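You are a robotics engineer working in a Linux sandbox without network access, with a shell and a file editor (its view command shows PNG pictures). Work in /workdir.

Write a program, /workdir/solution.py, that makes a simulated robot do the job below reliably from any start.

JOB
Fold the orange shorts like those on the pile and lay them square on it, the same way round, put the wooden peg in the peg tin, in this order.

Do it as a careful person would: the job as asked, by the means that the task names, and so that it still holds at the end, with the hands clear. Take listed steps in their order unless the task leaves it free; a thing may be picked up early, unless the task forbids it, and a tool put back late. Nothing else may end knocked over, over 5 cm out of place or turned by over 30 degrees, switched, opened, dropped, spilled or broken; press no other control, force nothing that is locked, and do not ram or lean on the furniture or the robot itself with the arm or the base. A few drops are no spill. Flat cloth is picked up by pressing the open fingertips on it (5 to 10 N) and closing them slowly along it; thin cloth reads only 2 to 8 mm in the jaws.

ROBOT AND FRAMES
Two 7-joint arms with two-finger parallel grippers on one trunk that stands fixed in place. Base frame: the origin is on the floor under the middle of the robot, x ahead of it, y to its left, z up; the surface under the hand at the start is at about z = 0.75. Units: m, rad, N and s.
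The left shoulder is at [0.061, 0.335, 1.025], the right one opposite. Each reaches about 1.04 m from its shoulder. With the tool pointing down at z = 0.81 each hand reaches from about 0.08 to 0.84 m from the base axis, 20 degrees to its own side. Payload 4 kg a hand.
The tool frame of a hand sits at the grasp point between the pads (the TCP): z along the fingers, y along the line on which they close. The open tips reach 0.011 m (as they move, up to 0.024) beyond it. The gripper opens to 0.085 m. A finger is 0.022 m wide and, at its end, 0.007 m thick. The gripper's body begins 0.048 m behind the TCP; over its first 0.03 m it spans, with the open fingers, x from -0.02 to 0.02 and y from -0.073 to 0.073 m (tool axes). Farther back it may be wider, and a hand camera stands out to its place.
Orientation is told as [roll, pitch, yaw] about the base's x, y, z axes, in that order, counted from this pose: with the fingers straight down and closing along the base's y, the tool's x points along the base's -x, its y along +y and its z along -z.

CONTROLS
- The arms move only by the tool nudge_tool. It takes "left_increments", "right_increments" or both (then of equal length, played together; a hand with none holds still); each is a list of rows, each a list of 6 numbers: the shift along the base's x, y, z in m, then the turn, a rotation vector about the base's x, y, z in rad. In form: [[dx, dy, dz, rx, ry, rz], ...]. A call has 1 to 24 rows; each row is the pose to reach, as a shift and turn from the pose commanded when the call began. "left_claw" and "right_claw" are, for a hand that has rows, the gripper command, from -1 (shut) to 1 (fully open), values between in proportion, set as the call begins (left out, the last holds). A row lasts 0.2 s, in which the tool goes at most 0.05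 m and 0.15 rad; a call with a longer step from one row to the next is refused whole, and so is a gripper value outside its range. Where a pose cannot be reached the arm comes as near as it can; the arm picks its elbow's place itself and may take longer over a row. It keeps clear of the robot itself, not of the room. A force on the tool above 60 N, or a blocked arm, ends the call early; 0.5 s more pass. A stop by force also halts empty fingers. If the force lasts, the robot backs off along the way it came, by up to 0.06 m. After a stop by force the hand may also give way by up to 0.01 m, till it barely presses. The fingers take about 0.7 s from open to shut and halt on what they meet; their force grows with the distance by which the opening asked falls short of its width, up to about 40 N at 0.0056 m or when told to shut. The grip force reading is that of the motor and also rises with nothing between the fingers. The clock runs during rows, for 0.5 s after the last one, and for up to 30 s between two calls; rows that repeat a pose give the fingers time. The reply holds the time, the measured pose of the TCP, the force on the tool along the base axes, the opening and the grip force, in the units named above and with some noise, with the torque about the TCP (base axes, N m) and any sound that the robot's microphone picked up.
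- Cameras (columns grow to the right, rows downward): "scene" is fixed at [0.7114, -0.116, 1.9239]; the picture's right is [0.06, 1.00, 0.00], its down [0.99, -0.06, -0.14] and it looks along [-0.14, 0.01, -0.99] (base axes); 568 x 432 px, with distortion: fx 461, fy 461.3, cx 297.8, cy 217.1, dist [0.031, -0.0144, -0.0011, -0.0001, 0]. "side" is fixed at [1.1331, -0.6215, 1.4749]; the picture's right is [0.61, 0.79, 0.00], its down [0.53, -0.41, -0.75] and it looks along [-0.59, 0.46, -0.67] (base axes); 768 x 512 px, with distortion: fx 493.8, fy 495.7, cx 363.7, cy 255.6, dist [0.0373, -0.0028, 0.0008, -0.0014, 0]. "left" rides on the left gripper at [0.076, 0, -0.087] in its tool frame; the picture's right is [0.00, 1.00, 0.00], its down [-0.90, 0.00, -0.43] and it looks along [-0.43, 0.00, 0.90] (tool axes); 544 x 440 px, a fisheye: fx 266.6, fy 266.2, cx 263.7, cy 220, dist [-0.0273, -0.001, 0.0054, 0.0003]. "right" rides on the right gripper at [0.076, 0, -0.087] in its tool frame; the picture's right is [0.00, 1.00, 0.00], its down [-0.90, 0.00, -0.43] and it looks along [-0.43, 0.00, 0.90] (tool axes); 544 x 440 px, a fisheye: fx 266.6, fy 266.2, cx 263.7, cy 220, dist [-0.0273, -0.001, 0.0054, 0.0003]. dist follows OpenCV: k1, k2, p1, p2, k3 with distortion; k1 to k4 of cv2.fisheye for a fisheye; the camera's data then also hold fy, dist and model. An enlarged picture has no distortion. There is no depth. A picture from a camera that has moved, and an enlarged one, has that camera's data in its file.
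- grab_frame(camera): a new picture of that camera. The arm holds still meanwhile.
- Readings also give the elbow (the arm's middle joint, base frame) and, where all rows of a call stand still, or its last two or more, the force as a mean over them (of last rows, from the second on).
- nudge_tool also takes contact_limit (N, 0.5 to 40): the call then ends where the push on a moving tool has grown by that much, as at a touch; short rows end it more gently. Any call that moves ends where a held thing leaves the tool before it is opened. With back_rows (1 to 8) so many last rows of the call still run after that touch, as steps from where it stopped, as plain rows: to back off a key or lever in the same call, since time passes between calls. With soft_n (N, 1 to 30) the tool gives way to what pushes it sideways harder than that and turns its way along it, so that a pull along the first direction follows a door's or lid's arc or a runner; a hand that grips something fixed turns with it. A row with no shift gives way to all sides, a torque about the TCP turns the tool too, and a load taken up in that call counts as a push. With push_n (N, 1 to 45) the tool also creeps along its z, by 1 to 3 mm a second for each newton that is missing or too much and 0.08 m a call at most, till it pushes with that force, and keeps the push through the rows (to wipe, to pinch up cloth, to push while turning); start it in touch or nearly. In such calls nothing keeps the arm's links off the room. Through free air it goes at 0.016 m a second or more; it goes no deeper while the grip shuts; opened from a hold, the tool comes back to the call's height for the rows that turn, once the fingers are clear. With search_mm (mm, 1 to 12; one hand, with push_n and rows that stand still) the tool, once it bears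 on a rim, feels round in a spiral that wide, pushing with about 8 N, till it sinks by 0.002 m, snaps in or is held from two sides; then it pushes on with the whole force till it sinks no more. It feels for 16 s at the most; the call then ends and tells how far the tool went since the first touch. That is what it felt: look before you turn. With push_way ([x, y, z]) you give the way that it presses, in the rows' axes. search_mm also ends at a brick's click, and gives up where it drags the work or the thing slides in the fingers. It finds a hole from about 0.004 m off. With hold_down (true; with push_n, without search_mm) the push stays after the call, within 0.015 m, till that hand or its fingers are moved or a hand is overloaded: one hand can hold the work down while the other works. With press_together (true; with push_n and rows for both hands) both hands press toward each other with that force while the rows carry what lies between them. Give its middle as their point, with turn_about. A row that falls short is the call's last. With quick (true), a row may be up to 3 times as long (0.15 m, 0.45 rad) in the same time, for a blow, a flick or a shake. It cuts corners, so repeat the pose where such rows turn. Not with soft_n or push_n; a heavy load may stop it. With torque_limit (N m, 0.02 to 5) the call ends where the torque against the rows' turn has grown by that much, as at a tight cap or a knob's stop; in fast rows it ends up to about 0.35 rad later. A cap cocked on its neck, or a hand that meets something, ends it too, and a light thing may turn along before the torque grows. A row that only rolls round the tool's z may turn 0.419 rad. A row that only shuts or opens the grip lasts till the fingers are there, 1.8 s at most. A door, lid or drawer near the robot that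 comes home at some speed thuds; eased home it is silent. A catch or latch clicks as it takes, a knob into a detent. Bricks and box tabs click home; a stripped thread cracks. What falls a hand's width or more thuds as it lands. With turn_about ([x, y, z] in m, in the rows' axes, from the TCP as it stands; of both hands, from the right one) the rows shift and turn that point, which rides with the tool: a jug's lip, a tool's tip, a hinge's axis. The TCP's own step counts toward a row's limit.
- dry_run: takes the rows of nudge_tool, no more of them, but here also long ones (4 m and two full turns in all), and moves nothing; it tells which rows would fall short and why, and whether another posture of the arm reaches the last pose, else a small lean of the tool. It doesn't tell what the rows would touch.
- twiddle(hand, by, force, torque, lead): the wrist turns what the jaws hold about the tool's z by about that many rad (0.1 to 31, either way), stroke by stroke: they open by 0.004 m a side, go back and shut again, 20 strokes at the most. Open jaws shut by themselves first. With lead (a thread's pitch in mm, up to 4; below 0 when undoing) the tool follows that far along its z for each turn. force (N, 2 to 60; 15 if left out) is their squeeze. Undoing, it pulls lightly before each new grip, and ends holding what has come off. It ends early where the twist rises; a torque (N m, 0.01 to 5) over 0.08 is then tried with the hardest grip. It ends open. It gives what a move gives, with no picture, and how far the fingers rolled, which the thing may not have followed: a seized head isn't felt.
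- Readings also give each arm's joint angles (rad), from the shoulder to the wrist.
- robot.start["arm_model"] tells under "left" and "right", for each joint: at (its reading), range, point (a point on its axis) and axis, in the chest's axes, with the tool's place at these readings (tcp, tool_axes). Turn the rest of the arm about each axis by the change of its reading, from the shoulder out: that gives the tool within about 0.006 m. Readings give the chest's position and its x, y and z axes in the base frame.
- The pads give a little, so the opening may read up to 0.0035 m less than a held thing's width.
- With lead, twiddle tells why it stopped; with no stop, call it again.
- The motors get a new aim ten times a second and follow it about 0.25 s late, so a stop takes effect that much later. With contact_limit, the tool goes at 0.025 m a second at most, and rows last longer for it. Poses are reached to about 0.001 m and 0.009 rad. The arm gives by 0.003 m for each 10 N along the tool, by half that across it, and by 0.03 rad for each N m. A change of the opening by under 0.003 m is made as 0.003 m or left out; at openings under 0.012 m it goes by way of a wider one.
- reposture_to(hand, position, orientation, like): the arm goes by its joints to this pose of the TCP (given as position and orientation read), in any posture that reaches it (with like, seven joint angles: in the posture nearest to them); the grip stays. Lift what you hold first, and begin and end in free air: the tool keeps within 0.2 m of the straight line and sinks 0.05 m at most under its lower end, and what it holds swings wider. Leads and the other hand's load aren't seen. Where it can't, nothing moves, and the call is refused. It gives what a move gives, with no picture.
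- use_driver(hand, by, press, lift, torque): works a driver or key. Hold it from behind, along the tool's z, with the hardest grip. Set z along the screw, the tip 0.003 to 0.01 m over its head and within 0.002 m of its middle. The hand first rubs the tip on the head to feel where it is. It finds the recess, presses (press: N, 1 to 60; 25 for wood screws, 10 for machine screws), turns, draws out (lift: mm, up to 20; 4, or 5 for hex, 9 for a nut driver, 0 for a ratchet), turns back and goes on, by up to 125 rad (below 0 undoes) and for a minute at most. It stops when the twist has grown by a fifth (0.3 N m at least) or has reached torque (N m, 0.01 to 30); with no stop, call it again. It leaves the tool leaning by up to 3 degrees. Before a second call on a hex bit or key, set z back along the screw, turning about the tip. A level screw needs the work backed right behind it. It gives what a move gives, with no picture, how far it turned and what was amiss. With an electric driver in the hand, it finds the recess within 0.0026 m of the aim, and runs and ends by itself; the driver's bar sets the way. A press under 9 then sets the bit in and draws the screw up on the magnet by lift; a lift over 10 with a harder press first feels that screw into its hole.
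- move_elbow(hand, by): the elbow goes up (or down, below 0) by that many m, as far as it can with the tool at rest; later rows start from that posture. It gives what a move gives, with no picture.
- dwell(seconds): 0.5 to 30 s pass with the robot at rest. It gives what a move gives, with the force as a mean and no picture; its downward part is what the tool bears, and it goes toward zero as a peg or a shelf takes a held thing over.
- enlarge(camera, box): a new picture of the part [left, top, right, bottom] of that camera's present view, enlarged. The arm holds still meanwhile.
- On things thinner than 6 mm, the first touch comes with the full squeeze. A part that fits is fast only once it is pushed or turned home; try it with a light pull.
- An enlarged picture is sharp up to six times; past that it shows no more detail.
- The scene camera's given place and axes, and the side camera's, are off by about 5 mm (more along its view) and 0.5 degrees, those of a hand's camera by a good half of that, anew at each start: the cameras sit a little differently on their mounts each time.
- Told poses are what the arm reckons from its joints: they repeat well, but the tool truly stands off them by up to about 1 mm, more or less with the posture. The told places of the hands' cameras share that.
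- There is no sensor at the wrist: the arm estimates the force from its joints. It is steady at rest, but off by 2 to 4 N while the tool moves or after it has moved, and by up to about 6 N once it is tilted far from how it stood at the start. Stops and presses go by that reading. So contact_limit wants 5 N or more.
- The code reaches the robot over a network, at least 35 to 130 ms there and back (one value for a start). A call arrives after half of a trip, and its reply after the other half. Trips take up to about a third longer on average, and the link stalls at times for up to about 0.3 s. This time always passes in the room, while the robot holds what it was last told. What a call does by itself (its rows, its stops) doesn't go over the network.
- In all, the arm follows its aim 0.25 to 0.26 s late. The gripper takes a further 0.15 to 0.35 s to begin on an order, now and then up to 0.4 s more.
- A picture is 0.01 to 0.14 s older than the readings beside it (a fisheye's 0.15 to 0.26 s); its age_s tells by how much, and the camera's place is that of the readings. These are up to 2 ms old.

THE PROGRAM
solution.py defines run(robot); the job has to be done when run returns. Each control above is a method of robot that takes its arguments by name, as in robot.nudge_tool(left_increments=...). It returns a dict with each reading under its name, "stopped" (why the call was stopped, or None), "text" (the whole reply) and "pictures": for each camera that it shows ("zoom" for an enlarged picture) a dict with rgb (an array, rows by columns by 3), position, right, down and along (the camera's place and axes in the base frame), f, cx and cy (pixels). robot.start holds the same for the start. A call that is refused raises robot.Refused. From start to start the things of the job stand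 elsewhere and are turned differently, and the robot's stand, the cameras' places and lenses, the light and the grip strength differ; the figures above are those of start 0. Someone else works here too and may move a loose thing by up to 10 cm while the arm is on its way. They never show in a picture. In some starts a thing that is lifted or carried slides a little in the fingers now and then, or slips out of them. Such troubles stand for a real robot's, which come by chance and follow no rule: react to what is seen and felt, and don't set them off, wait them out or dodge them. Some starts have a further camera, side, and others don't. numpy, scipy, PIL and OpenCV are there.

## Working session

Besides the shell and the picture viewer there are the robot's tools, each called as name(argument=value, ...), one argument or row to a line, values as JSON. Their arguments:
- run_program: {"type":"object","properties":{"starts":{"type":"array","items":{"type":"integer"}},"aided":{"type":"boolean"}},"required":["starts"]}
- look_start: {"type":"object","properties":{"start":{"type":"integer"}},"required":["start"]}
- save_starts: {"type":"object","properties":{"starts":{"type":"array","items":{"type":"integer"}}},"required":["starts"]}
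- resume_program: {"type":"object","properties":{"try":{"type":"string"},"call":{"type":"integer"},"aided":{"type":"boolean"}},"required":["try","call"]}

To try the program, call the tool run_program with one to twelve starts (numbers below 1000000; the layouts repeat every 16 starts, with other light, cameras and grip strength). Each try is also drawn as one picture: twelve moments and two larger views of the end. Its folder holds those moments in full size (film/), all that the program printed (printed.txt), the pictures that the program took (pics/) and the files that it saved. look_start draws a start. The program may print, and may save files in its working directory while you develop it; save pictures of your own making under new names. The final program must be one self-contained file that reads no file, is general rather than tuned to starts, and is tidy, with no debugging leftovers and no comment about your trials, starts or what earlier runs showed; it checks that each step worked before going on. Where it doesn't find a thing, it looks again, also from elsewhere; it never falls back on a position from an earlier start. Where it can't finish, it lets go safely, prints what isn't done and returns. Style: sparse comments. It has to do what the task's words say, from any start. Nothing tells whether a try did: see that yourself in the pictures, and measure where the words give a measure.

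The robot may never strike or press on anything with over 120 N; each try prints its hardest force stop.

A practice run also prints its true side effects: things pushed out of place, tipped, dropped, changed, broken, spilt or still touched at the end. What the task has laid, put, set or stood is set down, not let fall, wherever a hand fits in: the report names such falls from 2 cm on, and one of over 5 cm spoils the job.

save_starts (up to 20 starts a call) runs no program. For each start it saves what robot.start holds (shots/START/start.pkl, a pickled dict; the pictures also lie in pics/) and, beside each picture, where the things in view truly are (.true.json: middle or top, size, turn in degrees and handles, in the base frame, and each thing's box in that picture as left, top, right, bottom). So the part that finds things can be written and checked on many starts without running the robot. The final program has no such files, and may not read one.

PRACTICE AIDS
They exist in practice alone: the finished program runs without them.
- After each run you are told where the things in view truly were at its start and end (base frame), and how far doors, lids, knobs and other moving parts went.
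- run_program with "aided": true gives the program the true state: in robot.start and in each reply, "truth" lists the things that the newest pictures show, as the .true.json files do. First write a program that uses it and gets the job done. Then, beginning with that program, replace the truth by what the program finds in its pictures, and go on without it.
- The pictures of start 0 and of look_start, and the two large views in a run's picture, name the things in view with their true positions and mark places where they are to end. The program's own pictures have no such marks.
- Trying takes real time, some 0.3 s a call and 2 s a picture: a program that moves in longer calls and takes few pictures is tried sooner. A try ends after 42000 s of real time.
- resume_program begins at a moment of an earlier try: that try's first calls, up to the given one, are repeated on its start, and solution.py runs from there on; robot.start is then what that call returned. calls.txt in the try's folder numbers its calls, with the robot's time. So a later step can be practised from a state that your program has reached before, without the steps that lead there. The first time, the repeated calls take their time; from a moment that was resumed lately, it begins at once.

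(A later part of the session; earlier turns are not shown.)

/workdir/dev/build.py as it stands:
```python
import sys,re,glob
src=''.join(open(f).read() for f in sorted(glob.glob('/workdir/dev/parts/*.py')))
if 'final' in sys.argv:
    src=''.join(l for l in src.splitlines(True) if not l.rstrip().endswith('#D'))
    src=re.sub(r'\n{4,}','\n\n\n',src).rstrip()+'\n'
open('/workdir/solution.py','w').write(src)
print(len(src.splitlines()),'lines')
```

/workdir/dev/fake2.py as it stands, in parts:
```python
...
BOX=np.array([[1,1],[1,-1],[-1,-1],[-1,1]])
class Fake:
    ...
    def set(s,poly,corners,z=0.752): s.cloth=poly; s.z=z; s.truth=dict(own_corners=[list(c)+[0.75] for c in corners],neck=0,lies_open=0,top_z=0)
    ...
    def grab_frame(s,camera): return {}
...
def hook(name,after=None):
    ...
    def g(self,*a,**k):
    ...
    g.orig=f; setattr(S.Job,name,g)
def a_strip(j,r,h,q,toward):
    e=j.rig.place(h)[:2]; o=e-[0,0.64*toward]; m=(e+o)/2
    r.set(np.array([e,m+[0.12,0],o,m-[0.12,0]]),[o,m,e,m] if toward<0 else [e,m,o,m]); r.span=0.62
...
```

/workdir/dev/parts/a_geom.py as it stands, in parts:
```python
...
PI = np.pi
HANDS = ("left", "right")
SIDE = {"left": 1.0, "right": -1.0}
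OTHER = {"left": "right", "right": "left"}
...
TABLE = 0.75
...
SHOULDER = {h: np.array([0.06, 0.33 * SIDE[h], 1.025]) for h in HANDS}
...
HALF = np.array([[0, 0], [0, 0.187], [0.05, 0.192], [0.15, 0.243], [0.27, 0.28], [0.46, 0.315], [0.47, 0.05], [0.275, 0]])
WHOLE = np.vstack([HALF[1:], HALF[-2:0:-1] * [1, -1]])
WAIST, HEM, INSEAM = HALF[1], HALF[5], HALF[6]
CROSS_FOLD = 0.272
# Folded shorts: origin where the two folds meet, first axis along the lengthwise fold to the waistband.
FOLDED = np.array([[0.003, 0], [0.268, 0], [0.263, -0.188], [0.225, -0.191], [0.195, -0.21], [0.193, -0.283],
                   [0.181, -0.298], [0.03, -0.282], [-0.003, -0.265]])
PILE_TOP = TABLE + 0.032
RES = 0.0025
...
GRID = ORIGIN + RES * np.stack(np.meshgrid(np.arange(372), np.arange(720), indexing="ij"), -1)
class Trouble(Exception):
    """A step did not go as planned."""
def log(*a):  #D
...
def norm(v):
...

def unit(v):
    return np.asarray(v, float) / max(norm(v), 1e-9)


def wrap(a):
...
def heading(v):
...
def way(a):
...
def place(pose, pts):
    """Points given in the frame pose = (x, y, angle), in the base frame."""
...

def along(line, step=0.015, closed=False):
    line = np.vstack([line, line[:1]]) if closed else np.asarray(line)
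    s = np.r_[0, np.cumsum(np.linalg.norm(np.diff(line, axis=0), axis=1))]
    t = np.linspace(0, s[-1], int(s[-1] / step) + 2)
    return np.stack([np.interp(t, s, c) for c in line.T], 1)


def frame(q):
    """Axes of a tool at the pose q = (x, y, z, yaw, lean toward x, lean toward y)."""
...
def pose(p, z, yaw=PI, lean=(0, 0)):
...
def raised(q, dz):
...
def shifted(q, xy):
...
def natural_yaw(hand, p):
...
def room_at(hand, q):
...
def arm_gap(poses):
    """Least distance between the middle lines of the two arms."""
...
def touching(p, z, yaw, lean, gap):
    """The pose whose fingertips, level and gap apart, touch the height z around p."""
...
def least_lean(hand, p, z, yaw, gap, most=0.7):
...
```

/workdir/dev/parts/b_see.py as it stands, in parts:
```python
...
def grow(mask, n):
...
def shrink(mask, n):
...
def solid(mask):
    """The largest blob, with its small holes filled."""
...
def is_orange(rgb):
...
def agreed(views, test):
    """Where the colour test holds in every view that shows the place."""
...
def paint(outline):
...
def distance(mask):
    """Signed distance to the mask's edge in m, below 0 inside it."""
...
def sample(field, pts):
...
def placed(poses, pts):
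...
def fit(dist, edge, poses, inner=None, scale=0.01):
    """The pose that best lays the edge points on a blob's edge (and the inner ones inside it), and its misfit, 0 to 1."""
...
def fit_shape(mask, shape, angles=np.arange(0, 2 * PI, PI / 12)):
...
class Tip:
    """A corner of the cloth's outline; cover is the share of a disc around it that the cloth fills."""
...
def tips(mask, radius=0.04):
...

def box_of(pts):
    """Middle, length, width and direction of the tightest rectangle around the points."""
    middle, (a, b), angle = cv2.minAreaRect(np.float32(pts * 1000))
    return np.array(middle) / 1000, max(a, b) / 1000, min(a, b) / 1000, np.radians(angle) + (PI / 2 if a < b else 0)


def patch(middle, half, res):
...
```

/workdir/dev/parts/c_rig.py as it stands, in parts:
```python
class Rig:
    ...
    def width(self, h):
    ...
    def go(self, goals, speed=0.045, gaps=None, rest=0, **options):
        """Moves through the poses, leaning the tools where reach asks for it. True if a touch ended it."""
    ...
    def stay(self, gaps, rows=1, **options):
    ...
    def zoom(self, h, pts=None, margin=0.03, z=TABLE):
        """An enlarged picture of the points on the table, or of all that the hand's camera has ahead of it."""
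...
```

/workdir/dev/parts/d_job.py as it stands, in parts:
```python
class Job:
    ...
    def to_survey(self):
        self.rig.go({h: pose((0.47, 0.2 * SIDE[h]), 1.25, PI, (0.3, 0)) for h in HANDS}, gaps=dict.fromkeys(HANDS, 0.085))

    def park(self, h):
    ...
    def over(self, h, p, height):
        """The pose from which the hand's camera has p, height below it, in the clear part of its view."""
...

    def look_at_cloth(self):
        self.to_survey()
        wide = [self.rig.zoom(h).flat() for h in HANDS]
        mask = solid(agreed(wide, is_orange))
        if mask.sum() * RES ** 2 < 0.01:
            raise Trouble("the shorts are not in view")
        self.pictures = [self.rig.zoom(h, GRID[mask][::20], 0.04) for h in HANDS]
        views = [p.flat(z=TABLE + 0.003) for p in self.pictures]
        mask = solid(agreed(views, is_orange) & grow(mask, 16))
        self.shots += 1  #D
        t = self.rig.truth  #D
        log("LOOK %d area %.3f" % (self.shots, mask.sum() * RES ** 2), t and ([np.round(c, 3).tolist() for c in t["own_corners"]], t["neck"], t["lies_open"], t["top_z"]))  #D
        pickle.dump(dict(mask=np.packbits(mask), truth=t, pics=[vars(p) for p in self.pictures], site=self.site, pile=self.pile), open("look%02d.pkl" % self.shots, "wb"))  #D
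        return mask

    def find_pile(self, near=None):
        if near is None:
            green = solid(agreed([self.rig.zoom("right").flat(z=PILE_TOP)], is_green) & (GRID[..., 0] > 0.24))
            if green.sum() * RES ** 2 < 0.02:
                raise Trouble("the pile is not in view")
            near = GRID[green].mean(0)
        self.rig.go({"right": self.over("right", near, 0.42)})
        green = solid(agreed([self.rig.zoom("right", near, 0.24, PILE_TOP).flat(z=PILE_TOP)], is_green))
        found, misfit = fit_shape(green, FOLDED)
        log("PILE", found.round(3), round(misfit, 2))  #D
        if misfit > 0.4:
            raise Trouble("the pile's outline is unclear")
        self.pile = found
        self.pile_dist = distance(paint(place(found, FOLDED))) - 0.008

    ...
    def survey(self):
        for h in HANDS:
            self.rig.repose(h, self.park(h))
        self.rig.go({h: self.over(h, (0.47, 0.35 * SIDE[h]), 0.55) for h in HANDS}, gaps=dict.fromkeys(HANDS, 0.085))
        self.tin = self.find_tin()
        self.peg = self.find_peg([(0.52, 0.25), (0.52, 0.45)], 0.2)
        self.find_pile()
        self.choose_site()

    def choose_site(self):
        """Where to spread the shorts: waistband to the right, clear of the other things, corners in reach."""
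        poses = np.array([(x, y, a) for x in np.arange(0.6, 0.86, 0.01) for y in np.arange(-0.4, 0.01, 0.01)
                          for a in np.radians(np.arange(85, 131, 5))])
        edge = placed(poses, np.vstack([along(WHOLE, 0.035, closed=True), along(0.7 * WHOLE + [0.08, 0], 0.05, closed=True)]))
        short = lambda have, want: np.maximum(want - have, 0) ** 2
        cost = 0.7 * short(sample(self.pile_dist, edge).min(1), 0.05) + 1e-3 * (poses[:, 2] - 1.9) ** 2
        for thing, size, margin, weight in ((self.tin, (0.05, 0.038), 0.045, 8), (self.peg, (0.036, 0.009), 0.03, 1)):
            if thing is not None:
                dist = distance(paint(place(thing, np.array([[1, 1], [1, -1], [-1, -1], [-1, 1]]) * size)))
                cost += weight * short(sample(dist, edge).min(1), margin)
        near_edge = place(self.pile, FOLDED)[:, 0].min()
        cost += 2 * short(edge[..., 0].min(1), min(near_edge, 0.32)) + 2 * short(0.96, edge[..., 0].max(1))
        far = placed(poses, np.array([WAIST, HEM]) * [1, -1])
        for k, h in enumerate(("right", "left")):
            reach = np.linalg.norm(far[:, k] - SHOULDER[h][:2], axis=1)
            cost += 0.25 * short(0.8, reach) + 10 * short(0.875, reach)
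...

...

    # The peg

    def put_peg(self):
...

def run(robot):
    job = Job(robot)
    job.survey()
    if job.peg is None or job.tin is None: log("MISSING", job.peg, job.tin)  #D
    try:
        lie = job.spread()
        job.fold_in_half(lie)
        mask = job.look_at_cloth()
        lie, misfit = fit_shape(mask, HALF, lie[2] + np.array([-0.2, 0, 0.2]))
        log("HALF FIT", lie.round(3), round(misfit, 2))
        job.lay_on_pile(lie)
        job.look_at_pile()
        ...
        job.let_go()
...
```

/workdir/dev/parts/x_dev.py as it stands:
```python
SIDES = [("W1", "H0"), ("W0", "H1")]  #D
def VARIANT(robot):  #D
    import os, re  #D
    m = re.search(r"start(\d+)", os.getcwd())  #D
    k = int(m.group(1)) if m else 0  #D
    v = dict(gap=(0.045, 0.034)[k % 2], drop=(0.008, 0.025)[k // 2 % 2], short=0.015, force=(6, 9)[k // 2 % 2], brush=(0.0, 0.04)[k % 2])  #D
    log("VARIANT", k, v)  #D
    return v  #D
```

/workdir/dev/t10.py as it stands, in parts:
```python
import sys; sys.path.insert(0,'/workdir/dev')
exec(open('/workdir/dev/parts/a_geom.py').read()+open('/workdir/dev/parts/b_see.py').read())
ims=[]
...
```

View /tmp/s.png

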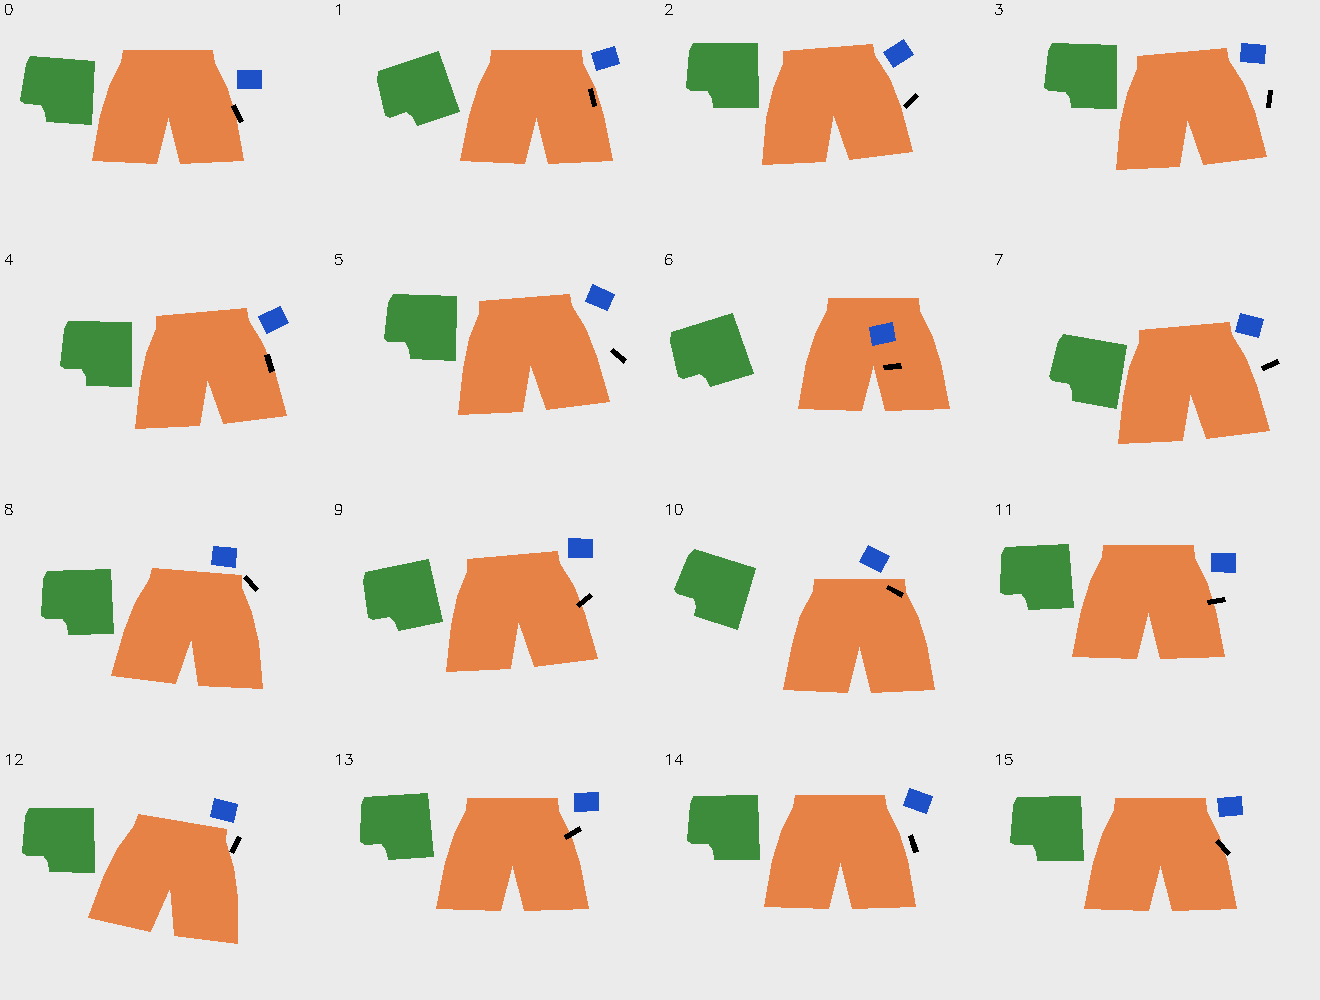

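```bash
cd /workdir; cp -r dev/parts dev/parts_009; python3 - <<'E'
import re
b=open('dev/parts/b_see.py').read()
b=b.replace('''def box_of(pts):''','''class Cloth:
    """The outline of the shorts on the table, from one or two views."""

    def __init__(self, views, within=None):
        seen = [is_orange(rgb) & valid for rgb, valid in views]
        anywhere = np.any(seen, 0) if within is None else np.any(seen, 0) & within
        dists = [distance(solid(grow(shrink(anywhere & (own | ~valid), 1), 1))) for own, (_, valid) in zip(seen, views)]
        self.dist = np.maximum(np.mean(dists, 0), np.max(dists, 0) - 0.005)
        self.mask = solid(self.dist < 0)
        self.area = self.mask.sum() * RES ** 2
        if self.area < 0.01:
            raise Trouble("the shorts are not in view")
        self.rim = GRID[self.mask & ~shrink(self.mask, 1)]
        self.middle = GRID[self.mask].mean(0)
        self.tips = tips(self.mask)

    def corner(self, near, outward, radius=0.06):
        """The point of the outline around near that juts out farthest."""
        gaps = np.linalg.norm(self.rim - near, axis=1)
        rim = self.rim[gaps <= max(radius, gaps.min())]
        return Tip(rim[np.argmax(rim @ outward)], -outward, 0.25)

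    def waist(self):
        """The pose of the waistband, if it lies along the outline, and the misfit."""
        starts = [np.r_[(a.p + b.p) / 2, heading(a.p - b.p) - PI / 2] for a in self.tips for b in self.tips
                  if 0.24 < norm(a.p - b.p) < 0.44]
        if not starts:
            return None, 1.0
        edge = along([[0.16, 0.232], WAIST, WAIST * [1, -1], [0.16, -0.232]])
        inner = [[u, v] for u in (0.06, 0.14, 0.22) for v in (-0.16, -0.08, 0, 0.08, 0.16)] + [[0.3, -0.2], [0.3, 0.2]]
        return fit(self.dist, edge, starts, np.array(inner), 0.014)


def box_of(pts):''')
open('dev/parts/b_see.py','w').write(b)

a=open('dev/parts/a_geom.py').read()
a=a.replace('''def along(line''','''def local(pose, pts):
    c, s = way(pose[2])
    return (np.asarray(pts, float) - pose[:2]) @ np.array([[c, -s], [s, c]])


def along(line''')
open('dev/parts/a_geom.py','w').write(a)

d=open('dev/parts/d_job.py').read()
head=d[:d.index('    def look_at_cloth')].replace("(0.47, 0.2 * SIDE[h]), 1.25, PI, (0.3, 0)","(0.41, 0.2 * SIDE[h]), 1.27, PI, (0.35, 0)")
finders=d[d.index('    def find_pile'):d.index('    def choose_site')].replace("self.choose_site()","self.choose_sites()")
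peg=d[d.index('    # The peg'):d.index('def run(robot)')]
new=head+'''    def look_at_cloth(self):
        self.to_survey()
        rough = Cloth([self.rig.zoom(h).flat() for h in HANDS])
        pictures = [self.rig.zoom(h, rough.rim[::5], 0.04) for h in HANDS]
        cloth = Cloth([p.flat(z=TABLE + 0.003) for p in pictures], grow(rough.mask, 16))
        self.shots += 1  #D
        t = self.rig.truth  #D
        log("LOOK %d area %.3f" % (self.shots, cloth.area), t and ([np.round(c, 3).tolist() for c in t["own_corners"]], t["neck"], t["lies_open"], t["top_z"]))  #D
        pickle.dump(dict(mask=np.packbits(cloth.mask), truth=t, pics=[vars(p) for p in pictures], site=self.site, pile=self.pile), open("look%02d.pkl" % self.shots, "wb"))  #D
        return cloth

'''+finders+'''    def crowding(self, poses, shape, weights):
        """How badly the shape, at each of the poses, crowds the pile, the tin and the peg."""
        area = paint(shape + [0.5, 0])
        inner = GRID[::10, ::10][area[::10, ::10]] - [0.5, 0]
        pts = placed(poses, np.vstack([along(shape, 0.03, closed=True), inner]))
        cost = weights[0] * lacking(sample(self.pile_dist, pts).min(1), 0.025)
        for thing, size, margin, weight in ((self.tin, (0.05, 0.038), 0.04, weights[1]), (self.peg, (0.036, 0.009), 0.025, weights[2])):
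            if thing is not None:
                dist = distance(paint(place(thing, np.array([[1, 1], [1, -1], [-1, -1], [-1, 1]]) * size)))
                cost += weight * lacking(sample(dist, pts).min(1), margin)
        return cost + 8 * lacking(pts[..., 0].min(1), 0.31) + 8 * lacking(0.94, pts[..., 0].max(1))

    def choose_sites(self):
        """Where to spread the shorts, waistband near, and where to lay them halved, waistband to the left."""
        def grid(xs, ys, angles):
            return np.array([(x, y, a) for x in np.arange(*xs, 0.015) for y in np.arange(*ys, 0.015) for a in np.radians(np.arange(*angles, 5))])

        def reach(poses, p, h):
            return np.linalg.norm(placed(poses, np.array([p]))[:, 0] - SHOULDER[h][:2], axis=1)

        poses = grid((0.31, 0.48), (-0.15, 0.2), (-20, 11))
        far = reach(poses, (0.43, 0), "right")
        cost = self.crowding(poses, WHOLE, (0.5, 6, 0.1)) + 0.1 * lacking(0.74, far) + 5 * lacking(0.85, far) + 0.01 * poses[:, 2] ** 2
        self.site = poses[np.argmin(cost)]
        log("SITE", self.site.round(3), "cost %.5f" % cost.min())  #D
        poses = grid((0.42, 0.86), (0.05, 0.55), (-140, -84))
        cost = self.crowding(poses, HALF, (2, 6, 1)) + 0.002 * (poses[:, 2] + 2.1) ** 2
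        cost += 0.3 * lacking(0.7, reach(poses, (CROSS_FOLD, 0.25), "right")) + 2 * lacking(0.8, reach(poses, (CROSS_FOLD, 0.25), "right"))
        cost += 2 * lacking(0.95, reach(poses, (0.02, 0.4), "left")) + 2 * lacking(0.96, placed(poses, np.array([[0.4, 0.42]]))[:, 0, 0])
        self.half_site = poses[np.argmin(cost)]
        log("SITE2", self.half_site.round(3), "cost %.5f" % cost.min())  #D

    # Taking and leaving cloth

    def floor(self, p):
        """The height that the fingertips must stay above to open at p."""
        by_tin = self.tin is not None and norm(p[:2] - self.tin[:2]) < 0.085
        return PILE_TOP - 0.008 if by_tin or sample(self.pile_dist, p[None, :2])[0] < 0.035 else TABLE

    def grip_on(self, h, tip, cloth, closing=None, end=None, gap=0.045):
        """The best (cost, pose) to pinch at a tip, the fingers closing about along closing; end is (place, turn) ahead."""
        want = heading(tip.inward) if closing is None else heading(closing) - PI / 2
        middle = natural_yaw(h, tip.p)
        options = []
        for yaw in middle + wrap(want + np.radians(np.arange(0, 360, 15)) - middle):
            cost = (0.2 if closing is None else 0.6) * abs(wrap(2 * (yaw - want))) / 2 + 0.08 * abs(yaw - middle)
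            if end is not None:
                cost += 0.8 * max(abs(yaw + end[1] - natural_yaw(h, end[0])) - 2.0, 0)
            if abs(yaw - middle) < 2.2:
                options.append((cost, yaw))
        spots = patch(tip.p, 0.07, 0.002).reshape(-1, 2)
        spots = spots[np.argsort(np.linalg.norm(spots - tip.p, axis=1))]
        best = None
        for cost, yaw in sorted(options):
            if best and cost >= best[0]:
                break
            fingers = np.outer([1, -1], way(yaw + PI / 2)) * (gap / 2 + 0.003)
            on_cloth = sample(cloth.dist, spots[:, None] + fingers).max(1) < -0.007
            beside = sample(self.pile_dist, spots[:, None] + 1.4 * fingers)
            level = (beside.max(1) < -0.015) | (beside.min(1) > 0.012)
            if not (on_cloth & level).any():
                continue
            k = np.argmax(on_cloth & level)
            q = least_lean(h, spots[k], PILE_TOP if beside[k].max() < 0 else TABLE, yaw, gap)
            if q is not None:
                cost += norm(q[4:]) + 10 * max(norm(spots[k] - tip.p) - 0.04, 0)
                best = (cost, q) if best is None or cost < best[0] else best
        return best

    def pair(self, left, right, cloth, closings=(None, None), gap=0.045):
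        turn = -wrap(heading(left.p - right.p) - PI / 2)
        grips = {h: self.grip_on(h, t, cloth, c, ((0.6, 0.2 * SIDE[h]), turn), gap) for h, t, c in zip(HANDS, (left, right), closings)}
        if None in grips.values() or abs(turn) > 1.9:
            return None
        grips = {h: g[1] for h, g in grips.items()}
        log("PAIR gap %.3f" % arm_gap(grips), left.p.round(2), right.p.round(2), *[g.round(3) for g in grips.values()])  #D
        return grips if arm_gap(grips) > 0.15 else None

    def pinch(self, grips, gaps, clear=0.04, force=6):
        """Presses the open fingertips on the cloth and shuts them; gives the thickness in each hand."""
        rig = self.rig
        ways = {h: [pose(rig.place(h) + 0.6 * (q[:3] - rig.place(h)), max(rig.place(h)[2] - 0.2, 0.98), q[3], q[4:]),
                    raised(q, clear + 0.06), raised(q, clear)] for h, q in grips.items()}
        for h in HANDS:
            if h not in grips:
                ways[h] = [self.park(h)] * 3
        rig.go(ways, gaps=gaps)
        rig.go({h: raised(q, -0.001) for h, q in grips.items()}, contact_limit=force)
        if len(grips) == 2:
            now = {h: rig.pose(h) for h in HANDS}
            for h in HANDS:
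                toward = unit(grips[OTHER[h]][:2] - grips[h][:2])
                share = abs(way(grips[h][3] + PI / 2) @ toward)
                now[h] = shifted(now[h], toward * gaps[h] / 2 * share * (share > 0.5))
            rig.go(now, speed=0.012, push_n=force)
        rig.stay(dict.fromkeys(grips, 0.0), rows=2, push_n=force)
        held = {h: rig.width(h) for h in grips}
        if min(held.values()) < 0.001:
            raise Trouble("the fingers shut on nothing")
        return held

    def check_held(self, hands):
        if any(self.rig.width(h) < 0.001 for h in hands):
            raise Trouble("the cloth slipped out")

    def release(self, hands, brush=(0, 0), gap=0.04):
        rig = self.rig
        rig.stay(dict.fromkeys(hands, gap))
        ways = {}
        for h in hands:
            q = shifted(rig.pose(h), np.asarray(brush))
            back = np.r_[frame(q)[:, 2], 0, 0, 0]
            ways[h] = [q, q - 0.03 * back, raised(q, 0.06) - 0.05 * back]
        rig.go(ways, speed=0.03)

    def let_go(self):
        """Lays whatever the hands still hold on the free part of the table and opens them."""
        rig = self.rig
        for _ in range(3):
            holding = [h for h in HANDS if 0.001 < rig.width(h) < 0.03]
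            try:
                if len(holding) == 1 and rig.place(holding[0])[2] > 0.9:
                    h = holding[0]
                    rig.go({h: rig.pose(h), OTHER[h]: self.park(OTHER[h])})
                    self.lay_strip(h)
                    return [rig.place(h)[:2]]
                if holding and rig.place(holding[0])[2] > 0.9:
                    rig.go({h: pose((0.78, self.site[1] + 0.12 * SIDE[h]), 0.85, rig.pose(h)[3]) for h in HANDS})
                self.release(HANDS)
                break
            except Trouble:
                continue
        return []

    def take_two(self, grips, gaps, **options):
        held = self.pinch(grips, gaps, **options)
        angle = PI / 2 + wrap(heading(grips["left"][:2] - grips["right"][:2]) - PI / 2)
        self.twist = {h: grips[h][3] - angle for h in HANDS}
        return held

    def bar(self):
        """The line between the hands: middle, direction, length."""
        left, right = self.rig.place("left"), self.rig.place("right")
        return np.r_[(left + right) / 2, PI / 2 + wrap(heading(left - right) - PI / 2), norm(left - right)]

    def carry(self, bars, splay=0.0, **options):
        """Takes the line between the hands through the bars, the tools turning with it; a sixth figure leans them back."""
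        now = np.r_[self.bar(), 0]
        ways = {h: [] for h in HANDS}
        for goal in bars:
            goal = np.r_[goal, 0][:6]
            steps = 1 + int(abs(goal[3] - now[3]) / 0.4)
            for b in np.linspace(now, goal, steps + 1)[1:]:
                for h in HANDS:
                    p = b[:2] + SIDE[h] * b[4] / 2 * way(b[3])
                    middle = natural_yaw(h, p)
                    yaw = np.clip(b[3] + self.twist[h], middle - 2.45, middle + 2.45)
                    ways[h].append(pose(p, b[2], yaw, b[5] * way(b[3] - PI / 2) - SIDE[h] * splay * way(b[3])))
            now = goal
        self.rig.go(ways, **options)
        self.check_held(HANDS)

    def stretch(self, most):
        """Draws the hands apart until the cloth is taut; gives their distance."""
        rig = self.rig
        line = rig.place("left") - rig.place("right")
        step = unit(line[:2]) * max(most - norm(line), 0.002) / 2
        taut = rig.go({h: shifted(rig.pose(h), SIDE[h] * step) for h in HANDS}, speed=0.02, contact_limit=6)
        self.check_held(HANDS)
        log("SPAN %.3f from %.3f" % (self.bar()[4], norm(line)), taut)  #D
        return self.bar()[4] - 0.012 * taut

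    def lay(self, end, angle, span, hang, drag, inward=True, floor=TABLE, lean=0.0, height=0.04, splay=0.0):
        """Lets the hanging cloth touch down and draws it out, so that the held edge arrives at end."""
        back = way(angle - PI / 2) * (1 if inward else -1)
        bar = lambda d, z, lean=0.0: np.r_[end + d * back, floor + z, angle, span, lean]
        first = hang + drag + 0.05
        self.carry([bar(first - 0.12, hang + 0.06)], splay)
        self.carry([bar(first, hang + 0.04), bar(first - 0.06, hang - 0.02), bar(hang - 0.07, hang - 0.055)], splay)
        self.carry([bar(0.05, height + 0.04, lean), bar(0, height, lean)], splay)

    # Spreading

    def lay_strip(self, h):
        """Hangs the shorts from one hand and lays them out in a strip across the far part of the table."""
        rig = self.rig
        pile = place(self.pile, FOLDED)
        x = float(np.clip(pile[:, 0].max() + 0.14, 0.78, 0.85))
        y = max(0.48 * SIDE[h], pile[:, 1].min() + 0.03)
        top, q = np.array([0.68, y - 0.62 * SIDE[h]]), rig.pose(h)
        rig.go({h: [pose(q[:2] + 0.3 * (top - q[:2]), max(q[2], 1.15), q[3]), pose(top, 1.5, natural_yaw(h, top))]}, rest=2)
        self.check_held([h])
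        yaw = natural_yaw(h, (x, y))
        rig.go({h: [pose((x - 0.02, y - 0.4 * SIDE[h]), 1.2, yaw), pose((x, y), 0.8, yaw)]})
        self.release([h])

    def hold_up(self, grips, cloth, most, gap=0.045):
        """Hangs the shorts from two points; gives the span at which they are taut."""
        self.take_two(grips, dict.fromkeys(HANDS, gap))
        now = self.bar()
        span = min(now[4], most - 0.06)
        first = now[:2] + 0.7 * (cloth.middle - now[:2])
        self.carry([[min(first[0], 0.72), 0.8 * first[1], 1.1, (now[3] + PI / 2) / 2, span], [0.68, self.site[1], 1.33, PI / 2, span]])
        return self.stretch(most)

    def lay_by_ends(self, grips, cloth):
        """Hangs the shorts from two far corners and lays them out toward the far edge."""
        taut = self.hold_up(grips, cloth, 0.71)
        span = taut - np.interp(taut, (0.5, 0.62), (0.01, self.variant["relax"]))
        drag = np.clip(0.42 - self.site[0], -0.02, 0.08)
        self.lay(np.array([0.9, self.site[1]]), PI / 2, span, 0.47, drag, inward=False)
        self.release(HANDS)

    def lay_by_waist(self, grips, cloth):
        span = self.hold_up(grips, cloth, 0.4, self.variant["gap"])
        end = place(self.site, [0.04, 0])
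        drag = np.clip(0.44 - end[0] + self.variant["more"], 0, 0.1)
        floor = max(self.floor(p) for p in place(self.site, [[0.04, 0.17], [0.04, -0.17]]))
        self.lay(end, self.site[2] + PI / 2, span, 0.47, drag, lean=0.3, height=floor - TABLE + self.variant["height"])
        self.release(HANDS)

    def waist_grips(self, cloth, lie):
        u, v = way(lie[2]), way(lie[2] + PI / 2)
        corners = [cloth.corner(place(lie, WAIST * [1, s]), unit(s * v - u)) for s in (1, -1)]
        closings = [[u, u], [v - u, v + u], [v, v]][self.variant["closing"]]
        options = [self.pair(*corners[::k], cloth, closings[::k], self.variant["gap"]) for k in (1, -1)]
        return max(filter(None, options), key=arm_gap, default=None)

    def spread_step(self, cloth, left_at):
        """One move toward the open shorts; left_at is where the hands last let go, and is given anew."""
        rig = self.rig
        lie, misfit = cloth.waist()
        log("WAIST", lie, round(misfit, 2))  #D
        W = np.array(rig.truth["own_corners"])[2:, :2]  #D
        if misfit > 0.45 and cloth.area > 0.12 and norm(W[0] - W[1]) > 0.22 and all(min(norm(t.p - w) for t in cloth.tips) < 0.04 for w in W):  #D
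            a = heading(W[0] - W[1]) + PI / 2  #D
            lie, misfit = np.r_[W.mean(0), a + PI * (way(a) @ (cloth.middle - W[0]) < 0)], 0  #D
            log("WAIST BY TRUTH")  #D
        grips = misfit < 0.45 and self.waist_grips(cloth, lie)
        if grips:
            log("ACT waist")  #D
            self.lay_by_waist(grips, cloth)
            return "waist"
        if left_at:
            line = along(left_at * 2, 0.03)
            depth = lambda t: np.linalg.norm(line - t.p, axis=1).min()
            order = sorted(cloth.tips, key=depth, reverse=True)
            for fresh in [t for t in order[:3] if depth(t) > max(0.2, depth(order[0]) - 0.08)]:
                other = max(cloth.tips, key=lambda t: norm(t.p - fresh.p))
                if norm(other.p - fresh.p) > (0.58 if len(left_at) == 1 else 0.42):
                    grips = self.pair(*sorted((fresh, other), key=lambda t: -t.p[1]), cloth)
                    if grips:
                        log("ACT ends")  #D
                        self.lay_by_ends(grips, cloth)
                        return [rig.place(h)[:2] for h in HANDS]
            rank = lambda t: -2 * depth(t)
        else:
            rank = lambda t: t.cover
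        options = []
        for t in sorted(cloth.tips, key=rank)[:4]:
            for h in HANDS:
                grip = self.grip_on(h, t, cloth)
                if grip:
                    options.append((rank(t) + 0.1 * grip[0], h, grip[1]))
        if not options:
            raise Trouble("no corner is in reach")
        _, h, q = min(options, key=lambda o: o[0])
        log("ACT strip", h, q.round(2))  #D
        self.pinch({h: q}, {h: 0.045}, clear=0.05)
        self.lay_strip(h)
        return [rig.place(h)[:2]]

    # Folding

    def inseams(self, cloth, lie, gap):
        """The place nearest to the hems where the open fingers span both inseams."""
        uv = np.array([(u, v) for u in np.arange(0.3, 0.47, 0.005) for v in np.arange(-0.09, 0.09, 0.003)])
        pts = place(lie, uv)
        across = way(lie[2] + PI / 2) * (gap / 2 + 0.003)
        bite = -np.maximum(sample(cloth.dist, pts + across), sample(cloth.dist, pts - across))
        notch = sample(cloth.dist, pts + 0.02 * way(lie[2]))
        score = np.minimum(uv[:, 0], 0.435) + 0.5 * np.minimum(bite, 0.035) + np.clip(notch, -0.03, 0) - 0.3 * np.abs(uv[:, 1])
        k = np.argmax(np.where(bite > 0.018, score, -1))
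        log("INSEAM", uv[k].round(3), "bite %.3f notch %.3f" % (bite[k], notch[k]))  #D
        return pts[k] if bite[k] > 0.018 else None

    def halve(self, cloth, lie):
        """Lifts the open shorts along their middle, so that the halves hang together, and lays them down so."""
        gaps = {"left": 0.04, "right": 0.08}
        spots = {"left": place(lie, [0.02, 0]), "right": self.inseams(cloth, lie, gaps["right"])}
        if spots["right"] is None:
            raise Trouble("the legs lie too far apart")
        while sample(cloth.dist, spots["left"] + np.outer([0.023, -0.023], way(lie[2] + PI / 2))).max() > -0.012:
            spots["left"] = spots["left"] + 0.003 * way(lie[2])
        grips = {h: least_lean(h, p, TABLE, lie[2] + PI, gaps[h], 0.85) for h, p in spots.items()}
        if any(q is None for q in grips.values()):
            raise Trouble("the middle of the shorts is out of reach")
        log("ACT halve", "gap %.3f" % arm_gap(grips))  #D
        held = self.take_two(grips, gaps, clear=0.02)
        log("HELD", held)  #D
        now, site = self.bar(), self.half_site
        u, v = local(lie, spots["right"])[0], 0.04
        span = norm(spots["left"] - spots["right"]) + self.variant["taut"]
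        ends = place(site, [[local(lie, spots["left"])[0], v], [u, v + 0.25 * max(u - 0.275, 0)]])
        self.carry([np.r_[now[:2], 0.95, now[3], span], np.r_[now[:2], 1.1, now[3], span], np.r_[0.66, now[1], 1.12, 2.2, span]])
        self.snap()  #D
        self.lay(ends.mean(0), heading(ends[0] - ends[1]), span, 0.27, 0.08, lean=self.variant["lean"], height=0.04)
        self.release(HANDS, -self.variant["brush"] * way(site[2] + PI / 2))

    def ridge_grips(self, lie, gap):
        """Poses to pinch the halved shorts at both ends of the cross fold, as far apart as the arms allow."""
        turn = wrap(self.pile[2] + PI - lie[2])
        options = {}
        for h, v in RIDGE.items():
            p, end = place(lie, [CROSS_FOLD, v]), place(self.pile, [0, -v])
            yaw = min((lie[2] + PI / 2 + k * PI for k in range(-2, 4)),
                      key=lambda a: max(abs(a - natural_yaw(h, p)), abs(a + turn - natural_yaw(h, end))))
            poses = [touching(p, TABLE + 0.004, yaw, lean, gap) for lean in np.arange(-0.6, 0.61, 0.1)]
            options[h] = [q for q in poses if min(room_at(h, q), room_at(h, raised(q, 0.03))) > 0.09]
        pairs = [dict(left=a, right=b) for a in options["left"] for b in options["right"]]
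        if not pairs:
            raise Trouble("the cross fold is out of reach")
        return max(pairs, key=lambda g: min(arm_gap(g), 0.21) - 0.04 * sum(norm(q[4:]) ** 2 for q in g.values()))

    def lay_on_pile(self, lie):
        """Lifts the halved shorts by the line of the cross fold and lays them on the pile, waistband on top."""
        gap = 0.05
        grips = self.ridge_grips(lie, gap)
        log("ACT ridge", "gap %.3f" % arm_gap(grips), *[g.round(2) for g in grips.values()])  #D
        held = self.take_two(grips, dict.fromkeys(HANDS, gap), clear=0.02, force=self.variant["force"])
        log("HELD", held)  #D
        now = self.bar()
        span = RIDGE["right"] - RIDGE["left"] + 0.003
        angle = self.pile[2] + PI / 2
        self.carry([np.r_[now[:2], 0.92, now[3], span], np.r_[now[:2], 1.1, (now[3] + angle) / 2, span]], 0.2, speed=0.035)
        self.snap()  #D
        end = place(self.pile, [0.03, -(RIDGE["left"] + RIDGE["right"]) / 2])
        self.lay(end, angle, span, 0.25, 0.07, floor=PILE_TOP, lean=self.variant["lean"], height=0.048, splay=0.2)
        self.release(HANDS, -self.variant["brush"] * way(self.pile[2]))

    def look_at_pile(self):
        middle = place(self.pile, FOLDED).mean(0)
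        self.rig.go({"right": self.over("right", middle, 0.42), "left": self.park("left")}, gaps=dict.fromkeys(HANDS, 0.085))
        picture = self.rig.zoom("right", middle, 0.26, PILE_TOP)
        mask = solid(agreed([picture.flat(z=PILE_TOP + 0.01)], is_orange))
        found, misfit = fit_shape(mask, FOLDED, self.pile[2] + np.array([-0.2, 0, 0.2]))
        self.shots += 1  #D
        log("LOOK %d pile" % self.shots, (found - self.pile).round(3), round(misfit, 2), self.rig.truth)  #D
        pickle.dump(dict(mask=np.packbits(mask), truth=self.rig.truth, pics=[vars(picture)], pile=self.pile), open("look%02d.pkl" % self.shots, "wb"))  #D
        return found, misfit

    def snap(self):  #D
        self.rig.robot.grab_frame(camera="side" if "side" in self.rig.robot.start["pictures"] else "scene")  #D

    def fold_shorts(self):
        last = []
        for _ in range(11):
            try:
                cloth = self.look_at_cloth()
                if last == "half":
                    lie, misfit = fit_shape(cloth.mask, HALF, self.half_site[2] + np.array([-0.2, 0, 0.2]))
                    log("HALF", lie.round(3), round(misfit, 2), "off", (lie - self.half_site).round(3))  #D
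                    if misfit < 0.65:
                        self.lay_on_pile(lie)
                        return self.look_at_pile()
                elif last == "waist":
                    lie, misfit = cloth.waist()
                    log("OPEN", lie, round(misfit, 2), "off", lie is not None and (lie - self.site).round(3))  #D
                    if misfit < 0.6 and abs(wrap(lie[2] - self.site[2])) < 0.5 and self.inseams(cloth, lie, 0.08) is not None:
                        self.halve(cloth, lie)
                        last = "half"
                        continue
                if isinstance(last, str):
                    last = [self.rig.place(h)[:2] for h in HANDS] if last == "half" else list(place(self.site, [WAIST, WAIST * [1, -1]]))
                    cloth.waist = lambda: (None, 1.0)  #D
                    self.rig.truth = dict(own_corners=np.zeros((4, 3)))  #D
                last = self.spread_step(cloth, last)
            except Trouble as trouble:
                log("TROUBLE", trouble)  #D
                last = self.let_go()
        raise Trouble("the shorts would not lie flat")

'''+peg+'''def run(robot):
    job = Job(robot)
    job.survey()
    if job.peg is None or job.tin is None: log("MISSING", job.peg, job.tin)  #D
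    try:
        job.fold_shorts()
    except Trouble as trouble:
        print("not done:", trouble)
        job.let_go()
    job.put_peg()
'''
open('dev/parts/d_job.py','w').write(new)
a=open('dev/parts/a_geom.py').read()
a=a.replace("CROSS_FOLD = 0.272\n","CROSS_FOLD = 0.272\nRIDGE = {\"left\": 0.03, \"right\": 0.25}\n").replace('''def unit(v):''','''def lacking(have, want):
    return np.maximum(want - have, 0) ** 2


def unit(v):''')
open('dev/parts/a_geom.py','w').write(a)
open('dev/parts/x_dev.py','w').write('''def VARIANT(robot):  #D
    import os, re  #D
    m = re.search(r"start(\\d+)", os.getcwd())  #D
    k = int(m.group(1)) if m else 0  #D
    v = dict(closing=k % 3, gap=(0.045, 0.034)[k // 3 % 2], relax=(0.09, 0.06)[k // 2 % 2], more=0.0, height=(0.04, 0.055)[k % 2],  #D
             taut=(0.008, 0.0)[k // 4 % 2], lean=(0.5, 0.0)[k % 2], brush=(0.0, 0.04)[k // 2 % 2], force=(6, 9)[k // 3 % 2])  #D
    log("VARIANT", k, v)  #D
    return v  #D
''')
f=open('dev/fake2.py').read()
f=f[:f.index('def a_strip')]+'''def a_strip(j,r,h):
    e=j.rig.place(h)[:2]; r.n=getattr(r,'n',0)+1; o=e-[0,(0.64 if r.n>1 else 0.45)*S.SIDE[h]]; m=(e+o)/2
    r.set(np.array([e,m+[0.12,0],o,m-[0.12,0]]),[o,m,e,m]); r.span=0.62
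def a_out(j,r,g,c):
    L,R=j.rig.place('left')[:2]+[0.04,0],j.rig.place('right')[:2]+[0.04,0]; r.m=getattr(r,'m',0)+1
    if r.m==1:
        T=R+[-0.43,0.14]; P=np.array([L,R,R+[-0.25,0],T,T+[0.08,0.25],T+[0.26,0.2],L+[-0.2,-0.15]])
        if r.mirror: P[:,1]=L[1]+R[1]-P[:,1]
        r.set(P,[L,T,R,(L+R)/2]); r.span=0.66
    else:
        M=(L+R)/2; r.set(np.array([L,M+[-0.17,0],R,M+[-0.46,-0.187],M+[-0.46,0.187]]),[L,R,M+[-0.46,-0.187],M+[-0.46,0.187]]); r.span=0.33
def flat(r,lie):
    P=S.WHOLE.copy(); P[5,1]=0.025; P[7,1]=-0.025
    c=S.place(lie,P); r.set(c,[c[4],c[8],c[-1],c[0]])
if __name__=='__main__':
    hook('lay_strip',a_strip); hook('lay_by_ends',a_out); hook('lay_by_waist',lambda j,r,g,c:flat(r,j.site))
    hook('halve',lambda j,r,c,lie:r.set(S.place(j.half_site,S.HALF),[[0,0]]*4)); hook('lay_on_pile',lambda j,r,lie:r.set(S.place(j.pile,S.FOLDED),[[0,0]]*4,0.792)); hook('put_peg'); hook('survey')
    ims=[]
    for i in map(int,sys.argv[1:]):
        d=f'/tmp/fk/start{i}'; os.makedirs(d,exist_ok=True); os.chdir(d); open('log.txt','w')
        r=Fake(i); r.mirror=i%2; t=time.time(); keep=[]; J=S.Job; S.Job=lambda robot:keep.append(J(robot)) or keep[0]; S.run(r); S.Job=J; j=keep[0]
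        L=open('log.txt').read().split('\\n')
        print(i,'clock %.0f cpu %.0f'%(r.st['clock'],time.time()-t),' | '.join(l[:44] if l.startswith(('SITE','TROUBLE','ACT h','ACT r')) else l.split()[1] for l in L if l.startswith(('SITE','TROUBLE','ACT'))))
        for x in r.tight: print('    ',x)
        im=np.full((240,320,3),235,np.uint8); px=lambda P:np.int32((np.array(P)[:,::-1]-[-0.7,0.1])*240)
        for P,c in ((S.place(r.pile,S.FOLDED),(60,140,60)),(S.place(j.site,S.WHOLE),(70,130,230)),(S.place(r.tin,BOX*(0.05,0.038)),(200,80,30)),(S.place(r.peg,BOX*(0.036,0.009)),(0,0,0))): cv2.fillPoly(im,[px(P)],c)
        cv2.polylines(im,[px(S.place(j.half_site,S.HALF))],True,(0,0,160),2); cv2.putText(im,str(i),(3,14),0,0.5,(0,0,0)); ims.append(im)
    ims+=[ims[0]*0]*(-len(ims)%4); cv2.imwrite('/tmp/sites%s.png'%sys.argv[1],np.vstack([np.hstack(ims[i:i+4]) for i in range(0,len(ims),4)]))
'''
open('dev/fake2.py','w').write(f)
E
python3 dev/build.py; (timeout 560 python3 dev/fake2.py 0 1 2 3 4 5 6 7 > /tmp/f0.txt 2>&1 & timeout 560 python3 dev/fake2.py 8 9 10 11 12 13 14 15 > /tmp/f1.txt 2>&1; wait); cat /tmp/f0.txt /tmp/f1.txt | cut -c1-330
```

```text
1034 lines
0 clock 151 cpu 4 SITE [ 0.31 -0.    0.  ] cost 0.00010 | SITE2 [ 0.6    0.26  -2.094] cost 0.00000 | strip | strip | ends | waist | ACT halve gap 0.168 | ACT ridge gap 0.217 [ 0.49  0.01  0.78  2.62
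     ('lay_by_waist', 'left', np.float64(0.02), [0.35, 0.19, 0.79, 1.56, 0.3, -0.0])
     ('lay_by_waist', 'right', np.float64(0.02), [0.35, -0.19, 0.79, 4.7, 0.3, 0.0])
     ('lay_by_waist', 'left', np.float64(0.02), [0.35, 0.19, 0.79, 1.56, 0.3, -0.0])
     ('lay_by_waist', 'right', np.float64(0.02), [0.35, -0.19, 0.79, 4.7, 0.3, 0.0])
     ('lay_by_waist', 'left', np.float64(0.02), [0.35, 0.19, 0.79, 1.56, 0.3, -0.0])
     ('lay_by_waist', 'right', np.float64(0.02), [0.35, -0.19, 0.79, 4.7, 0.3, -0.0])
1 clock 149 cpu 3 SITE [0.31 0.15 0.  ] cost 0.00096 | SITE2 [ 0.6    0.425 -2.182] cost 0.00002 | strip | strip | ends | waist | ACT halve gap 0.159 | ACT ridge gap 0.220 [ 0.47  0.18  0.78  2.53
2 clock 148 cpu 4 SITE [ 0.31 -0.    0.  ] cost 0.00012 | SITE2 [ 0.555  0.29  -2.094] cost 0.00000 | strip | strip | ends | waist | ACT halve gap 0.168 | ACT ridge gap 0.211 [ 0.44  0.04  0.78  2.62
     ('lay_by_waist', 'left', np.float64(0.02), [0.35, 0.19, 0.79, 3.14, 0.3, 0.0])
     ('lay_by_waist', 'right', np.float64(0.02), [0.35, -0.19, 0.79, 3.14, 0.3, -0.0])
     ('lay_by_waist', 'left', np.float64(0.02), [0.35, 0.19, 0.79, 3.14, 0.3, 0.0])
     ('lay_by_waist', 'right', np.float64(0.02), [0.35, -0.19, 0.79, 3.14, 0.3, -0.0])
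     ('lay_by_waist', 'left', np.float64(0.02), [0.35, 0.19, 0.79, 3.14, 0.3, 0.0])
     ('lay_by_waist', 'right', np.float64(0.02), [0.35, -0.19, 0.79, 3.14, 0.3, -0.0])
     ('lay_on_pile', 'gap', np.float64(0.139))
     ('lay_on_pile', 'gap', np.float64(0.106))
3 clock 151 cpu 3 SITE [0.31  0.105 0.   ] cost 0.00080 | SITE2 [ 0.51   0.41  -2.094] cost 0.00000 | strip | strip | ends | waist | ACT halve gap 0.173 | ACT ridge gap 0.220 [ 0.4   0.16  0.78  2.62
4 clock 152 cpu 3 SITE [0.325 0.135 0.   ] cost 0.00174 | SITE2 [ 0.66   0.425 -2.356] cost 0.00013 | strip | strip | ends | waist | ACT halve gap 0.154 | ACT ridge gap 0.214 [ 0.49  0.21  0.78  2.36
     ('lay_on_pile', 'right', np.float64(-0.31), [0.45, -0.4, 0.85, 1.57, 1.15, 0.08])
     ('lay_on_pile', 'right', np.float64(-0.36), [0.46, -0.36, 1.0, 2.61, 1.81, -0.12])
     ('lay_on_pile', 'right', np.float64(-0.58), [0.47, -0.36, 1.01, 2.64, 1.54, -0.1])
5 clock 148 cpu 3 SITE [0.31 0.12 0.  ] cost 0.00063 | SITE2 [ 0.51   0.41  -2.094] cost 0.00000 | strip | strip | ends | waist | ACT halve gap 0.168 | ACT ridge gap 0.220 [ 0.4   0.16  0.78  2.62
6 clock 152 cpu 3 SITE [ 0.415 -0.06   0.   ] cost 0.00145 | SITE2 [ 0.66   0.275 -2.269] cost 0.00008 | strip | strip | ends | waist | ACT halve gap 0.110 | ACT ridge gap 0.220 [ 0.51  0.05  0.78  2.44
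     ('halve', 'gap', np.float64(0.1))
     ('halve', 'gap', np.float64(0.11))
     ('halve', 'gap', np.float64(0.11))
     ('halve', 'gap', np.float64(0.11))
     ('halve', 'gap', np.float64(0.111))
     ('lay_on_pile', 'gap', np.float64(0.137))
     ('lay_on_pile', 'gap', np.float64(0.093))
     ('lay_on_pile', 'gap', np.float64(0.133))
7 clock 153 cpu 3 SITE [0.37  0.06  0.087] cost 0.00403 | SITE2 [ 0.54   0.425 -2.007] cost 0.00010 | strip | strip | ends | waist | ACT halve gap 0.119 | ACT ridge gap 0.217 [ 0.45  0.17  0.78  2.71
     ('halve', 'gap', np.float64(0.115))
     ('halve', 'gap', np.float64(0.119))
     ('halve', 'gap', np.float64(0.119))
     ('halve', 'gap', np.float64(0.119))
     ('halve', 'gap', np.float64(0.127))
8 clock 150 cpu 3 SITE [ 0.4    0.12  -0.175] cost 0.00177 | SITE2 [ 0.525  0.365 -2.094] cost 0.00000 | strip | strip | ends | waist | ACT halve gap 0.150 | ACT ridge gap 0.220 [ 0.41  0.11  0.78  2.62
9 clock 152 cpu 3 SITE [0.325 0.06  0.   ] cost 0.00059 | SITE2 [ 0.6    0.35  -2.094] cost 0.00000 | strip | strip | ends | waist | ACT halve gap 0.166 | ACT ridge gap 0.210 [ 0.49  0.1   0.78  2.62
10 clock 154 cpu 3 SITE [ 0.355 -0.105  0.087] cost 0.00051 | SITE2 [ 0.51   0.245 -2.094] cost 0.00000 | strip | strip | ends | waist | ACT halve gap 0.110 | ACT ridge gap 0.216 [ 0.4  -0.01  0.78  2.62
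     ('halve', 'gap', np.float64(0.098))
     ('halve', 'gap', np.float64(0.11))
     ('halve', 'gap', np.float64(0.11))
     ('halve', 'gap', np.float64(0.11))
     ('halve', 'gap', np.float64(0.097))
     ('lay_on_pile', 'left', np.float64(-0.04), [0.76, -0.44, 1.07, 1.29, 0.95, -1.3])
     ('lay_on_pile', 'right', np.float64(-0.39), [0.32, -0.55, 0.83, 1.29, 1.03, -0.37])
     ('lay_on_pile', 'right', np.float64(-0.42), [0.29, -0.54, 0.84, 1.29, 1.05, -0.39])
11 clock 152 cpu 4 SITE [ 0.34 -0.06  0.  ] cost 0.00006 | SITE2 [ 0.57   0.215 -2.094] cost 0.00000 | strip | strip | ends | waist | ACT halve gap 0.142 | ACT ridge gap 0.220 [ 0.46 -0.04  0.78  2.62
     ('halve', 'gap', np.float64(0.135))
     ('halve', 'gap', np.float64(0.142))
     ('halve', 'gap', np.float64(0.142))
     ('halve', 'gap', np.float64(0.142))
     ('halve', 'gap', np.float64(0.136))
12 clock 152 cpu 4 SITE [ 0.355 -0.06   0.087] cost 0.00081 | SITE2 [ 0.585  0.29  -2.094] cost 0.00000 | strip | strip | ends | waist | ACT halve gap 0.121 | ACT ridge gap 0.221 [ 0.47  0.04  0.78  2.62
     ('halve', 'gap', np.float64(0.105))
     ('halve', 'gap', np.float64(0.121))
     ('halve', 'gap', np.float64(0.121))
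     ('halve', 'gap', np.float64(0.121))
     ('halve', 'gap', np.float64(0.114))
13 clock 152 cpu 4 SITE [0.31 0.03 0.  ] cost 0.00014 | SITE2 [ 0.525  0.32  -2.094] cost 0.00000 | strip | strip | ends | waist | ACT halve gap 0.172 | ACT ridge gap 0.218 [ 0.41  0.07  0.78  2.62
14 clock 149 cpu 4 SITE [0.31  0.015 0.   ] cost 0.00008 | SITE2 [ 0.51   0.305 -2.094] cost 0.00000 | strip | strip | ends | waist | ACT halve gap 0.170 | ACT ridge gap 0.218 [ 0.4   0.05  0.78  2.62
     ('lay_on_pile', 'gap', np.float64(0.142))
     ('lay_on_pile', 'gap', np.float64(0.11))
15 clock 154 cpu 3 SITE [ 0.325 -0.015  0.   ] cost 0.00011 | SITE2 [ 0.57   0.26  -2.094] cost 0.00000 | strip | strip | ends | waist | ACT halve gap 0.159 | ACT ridge gap 0.221 [ 0.46  0.01  0.78  2.62
```

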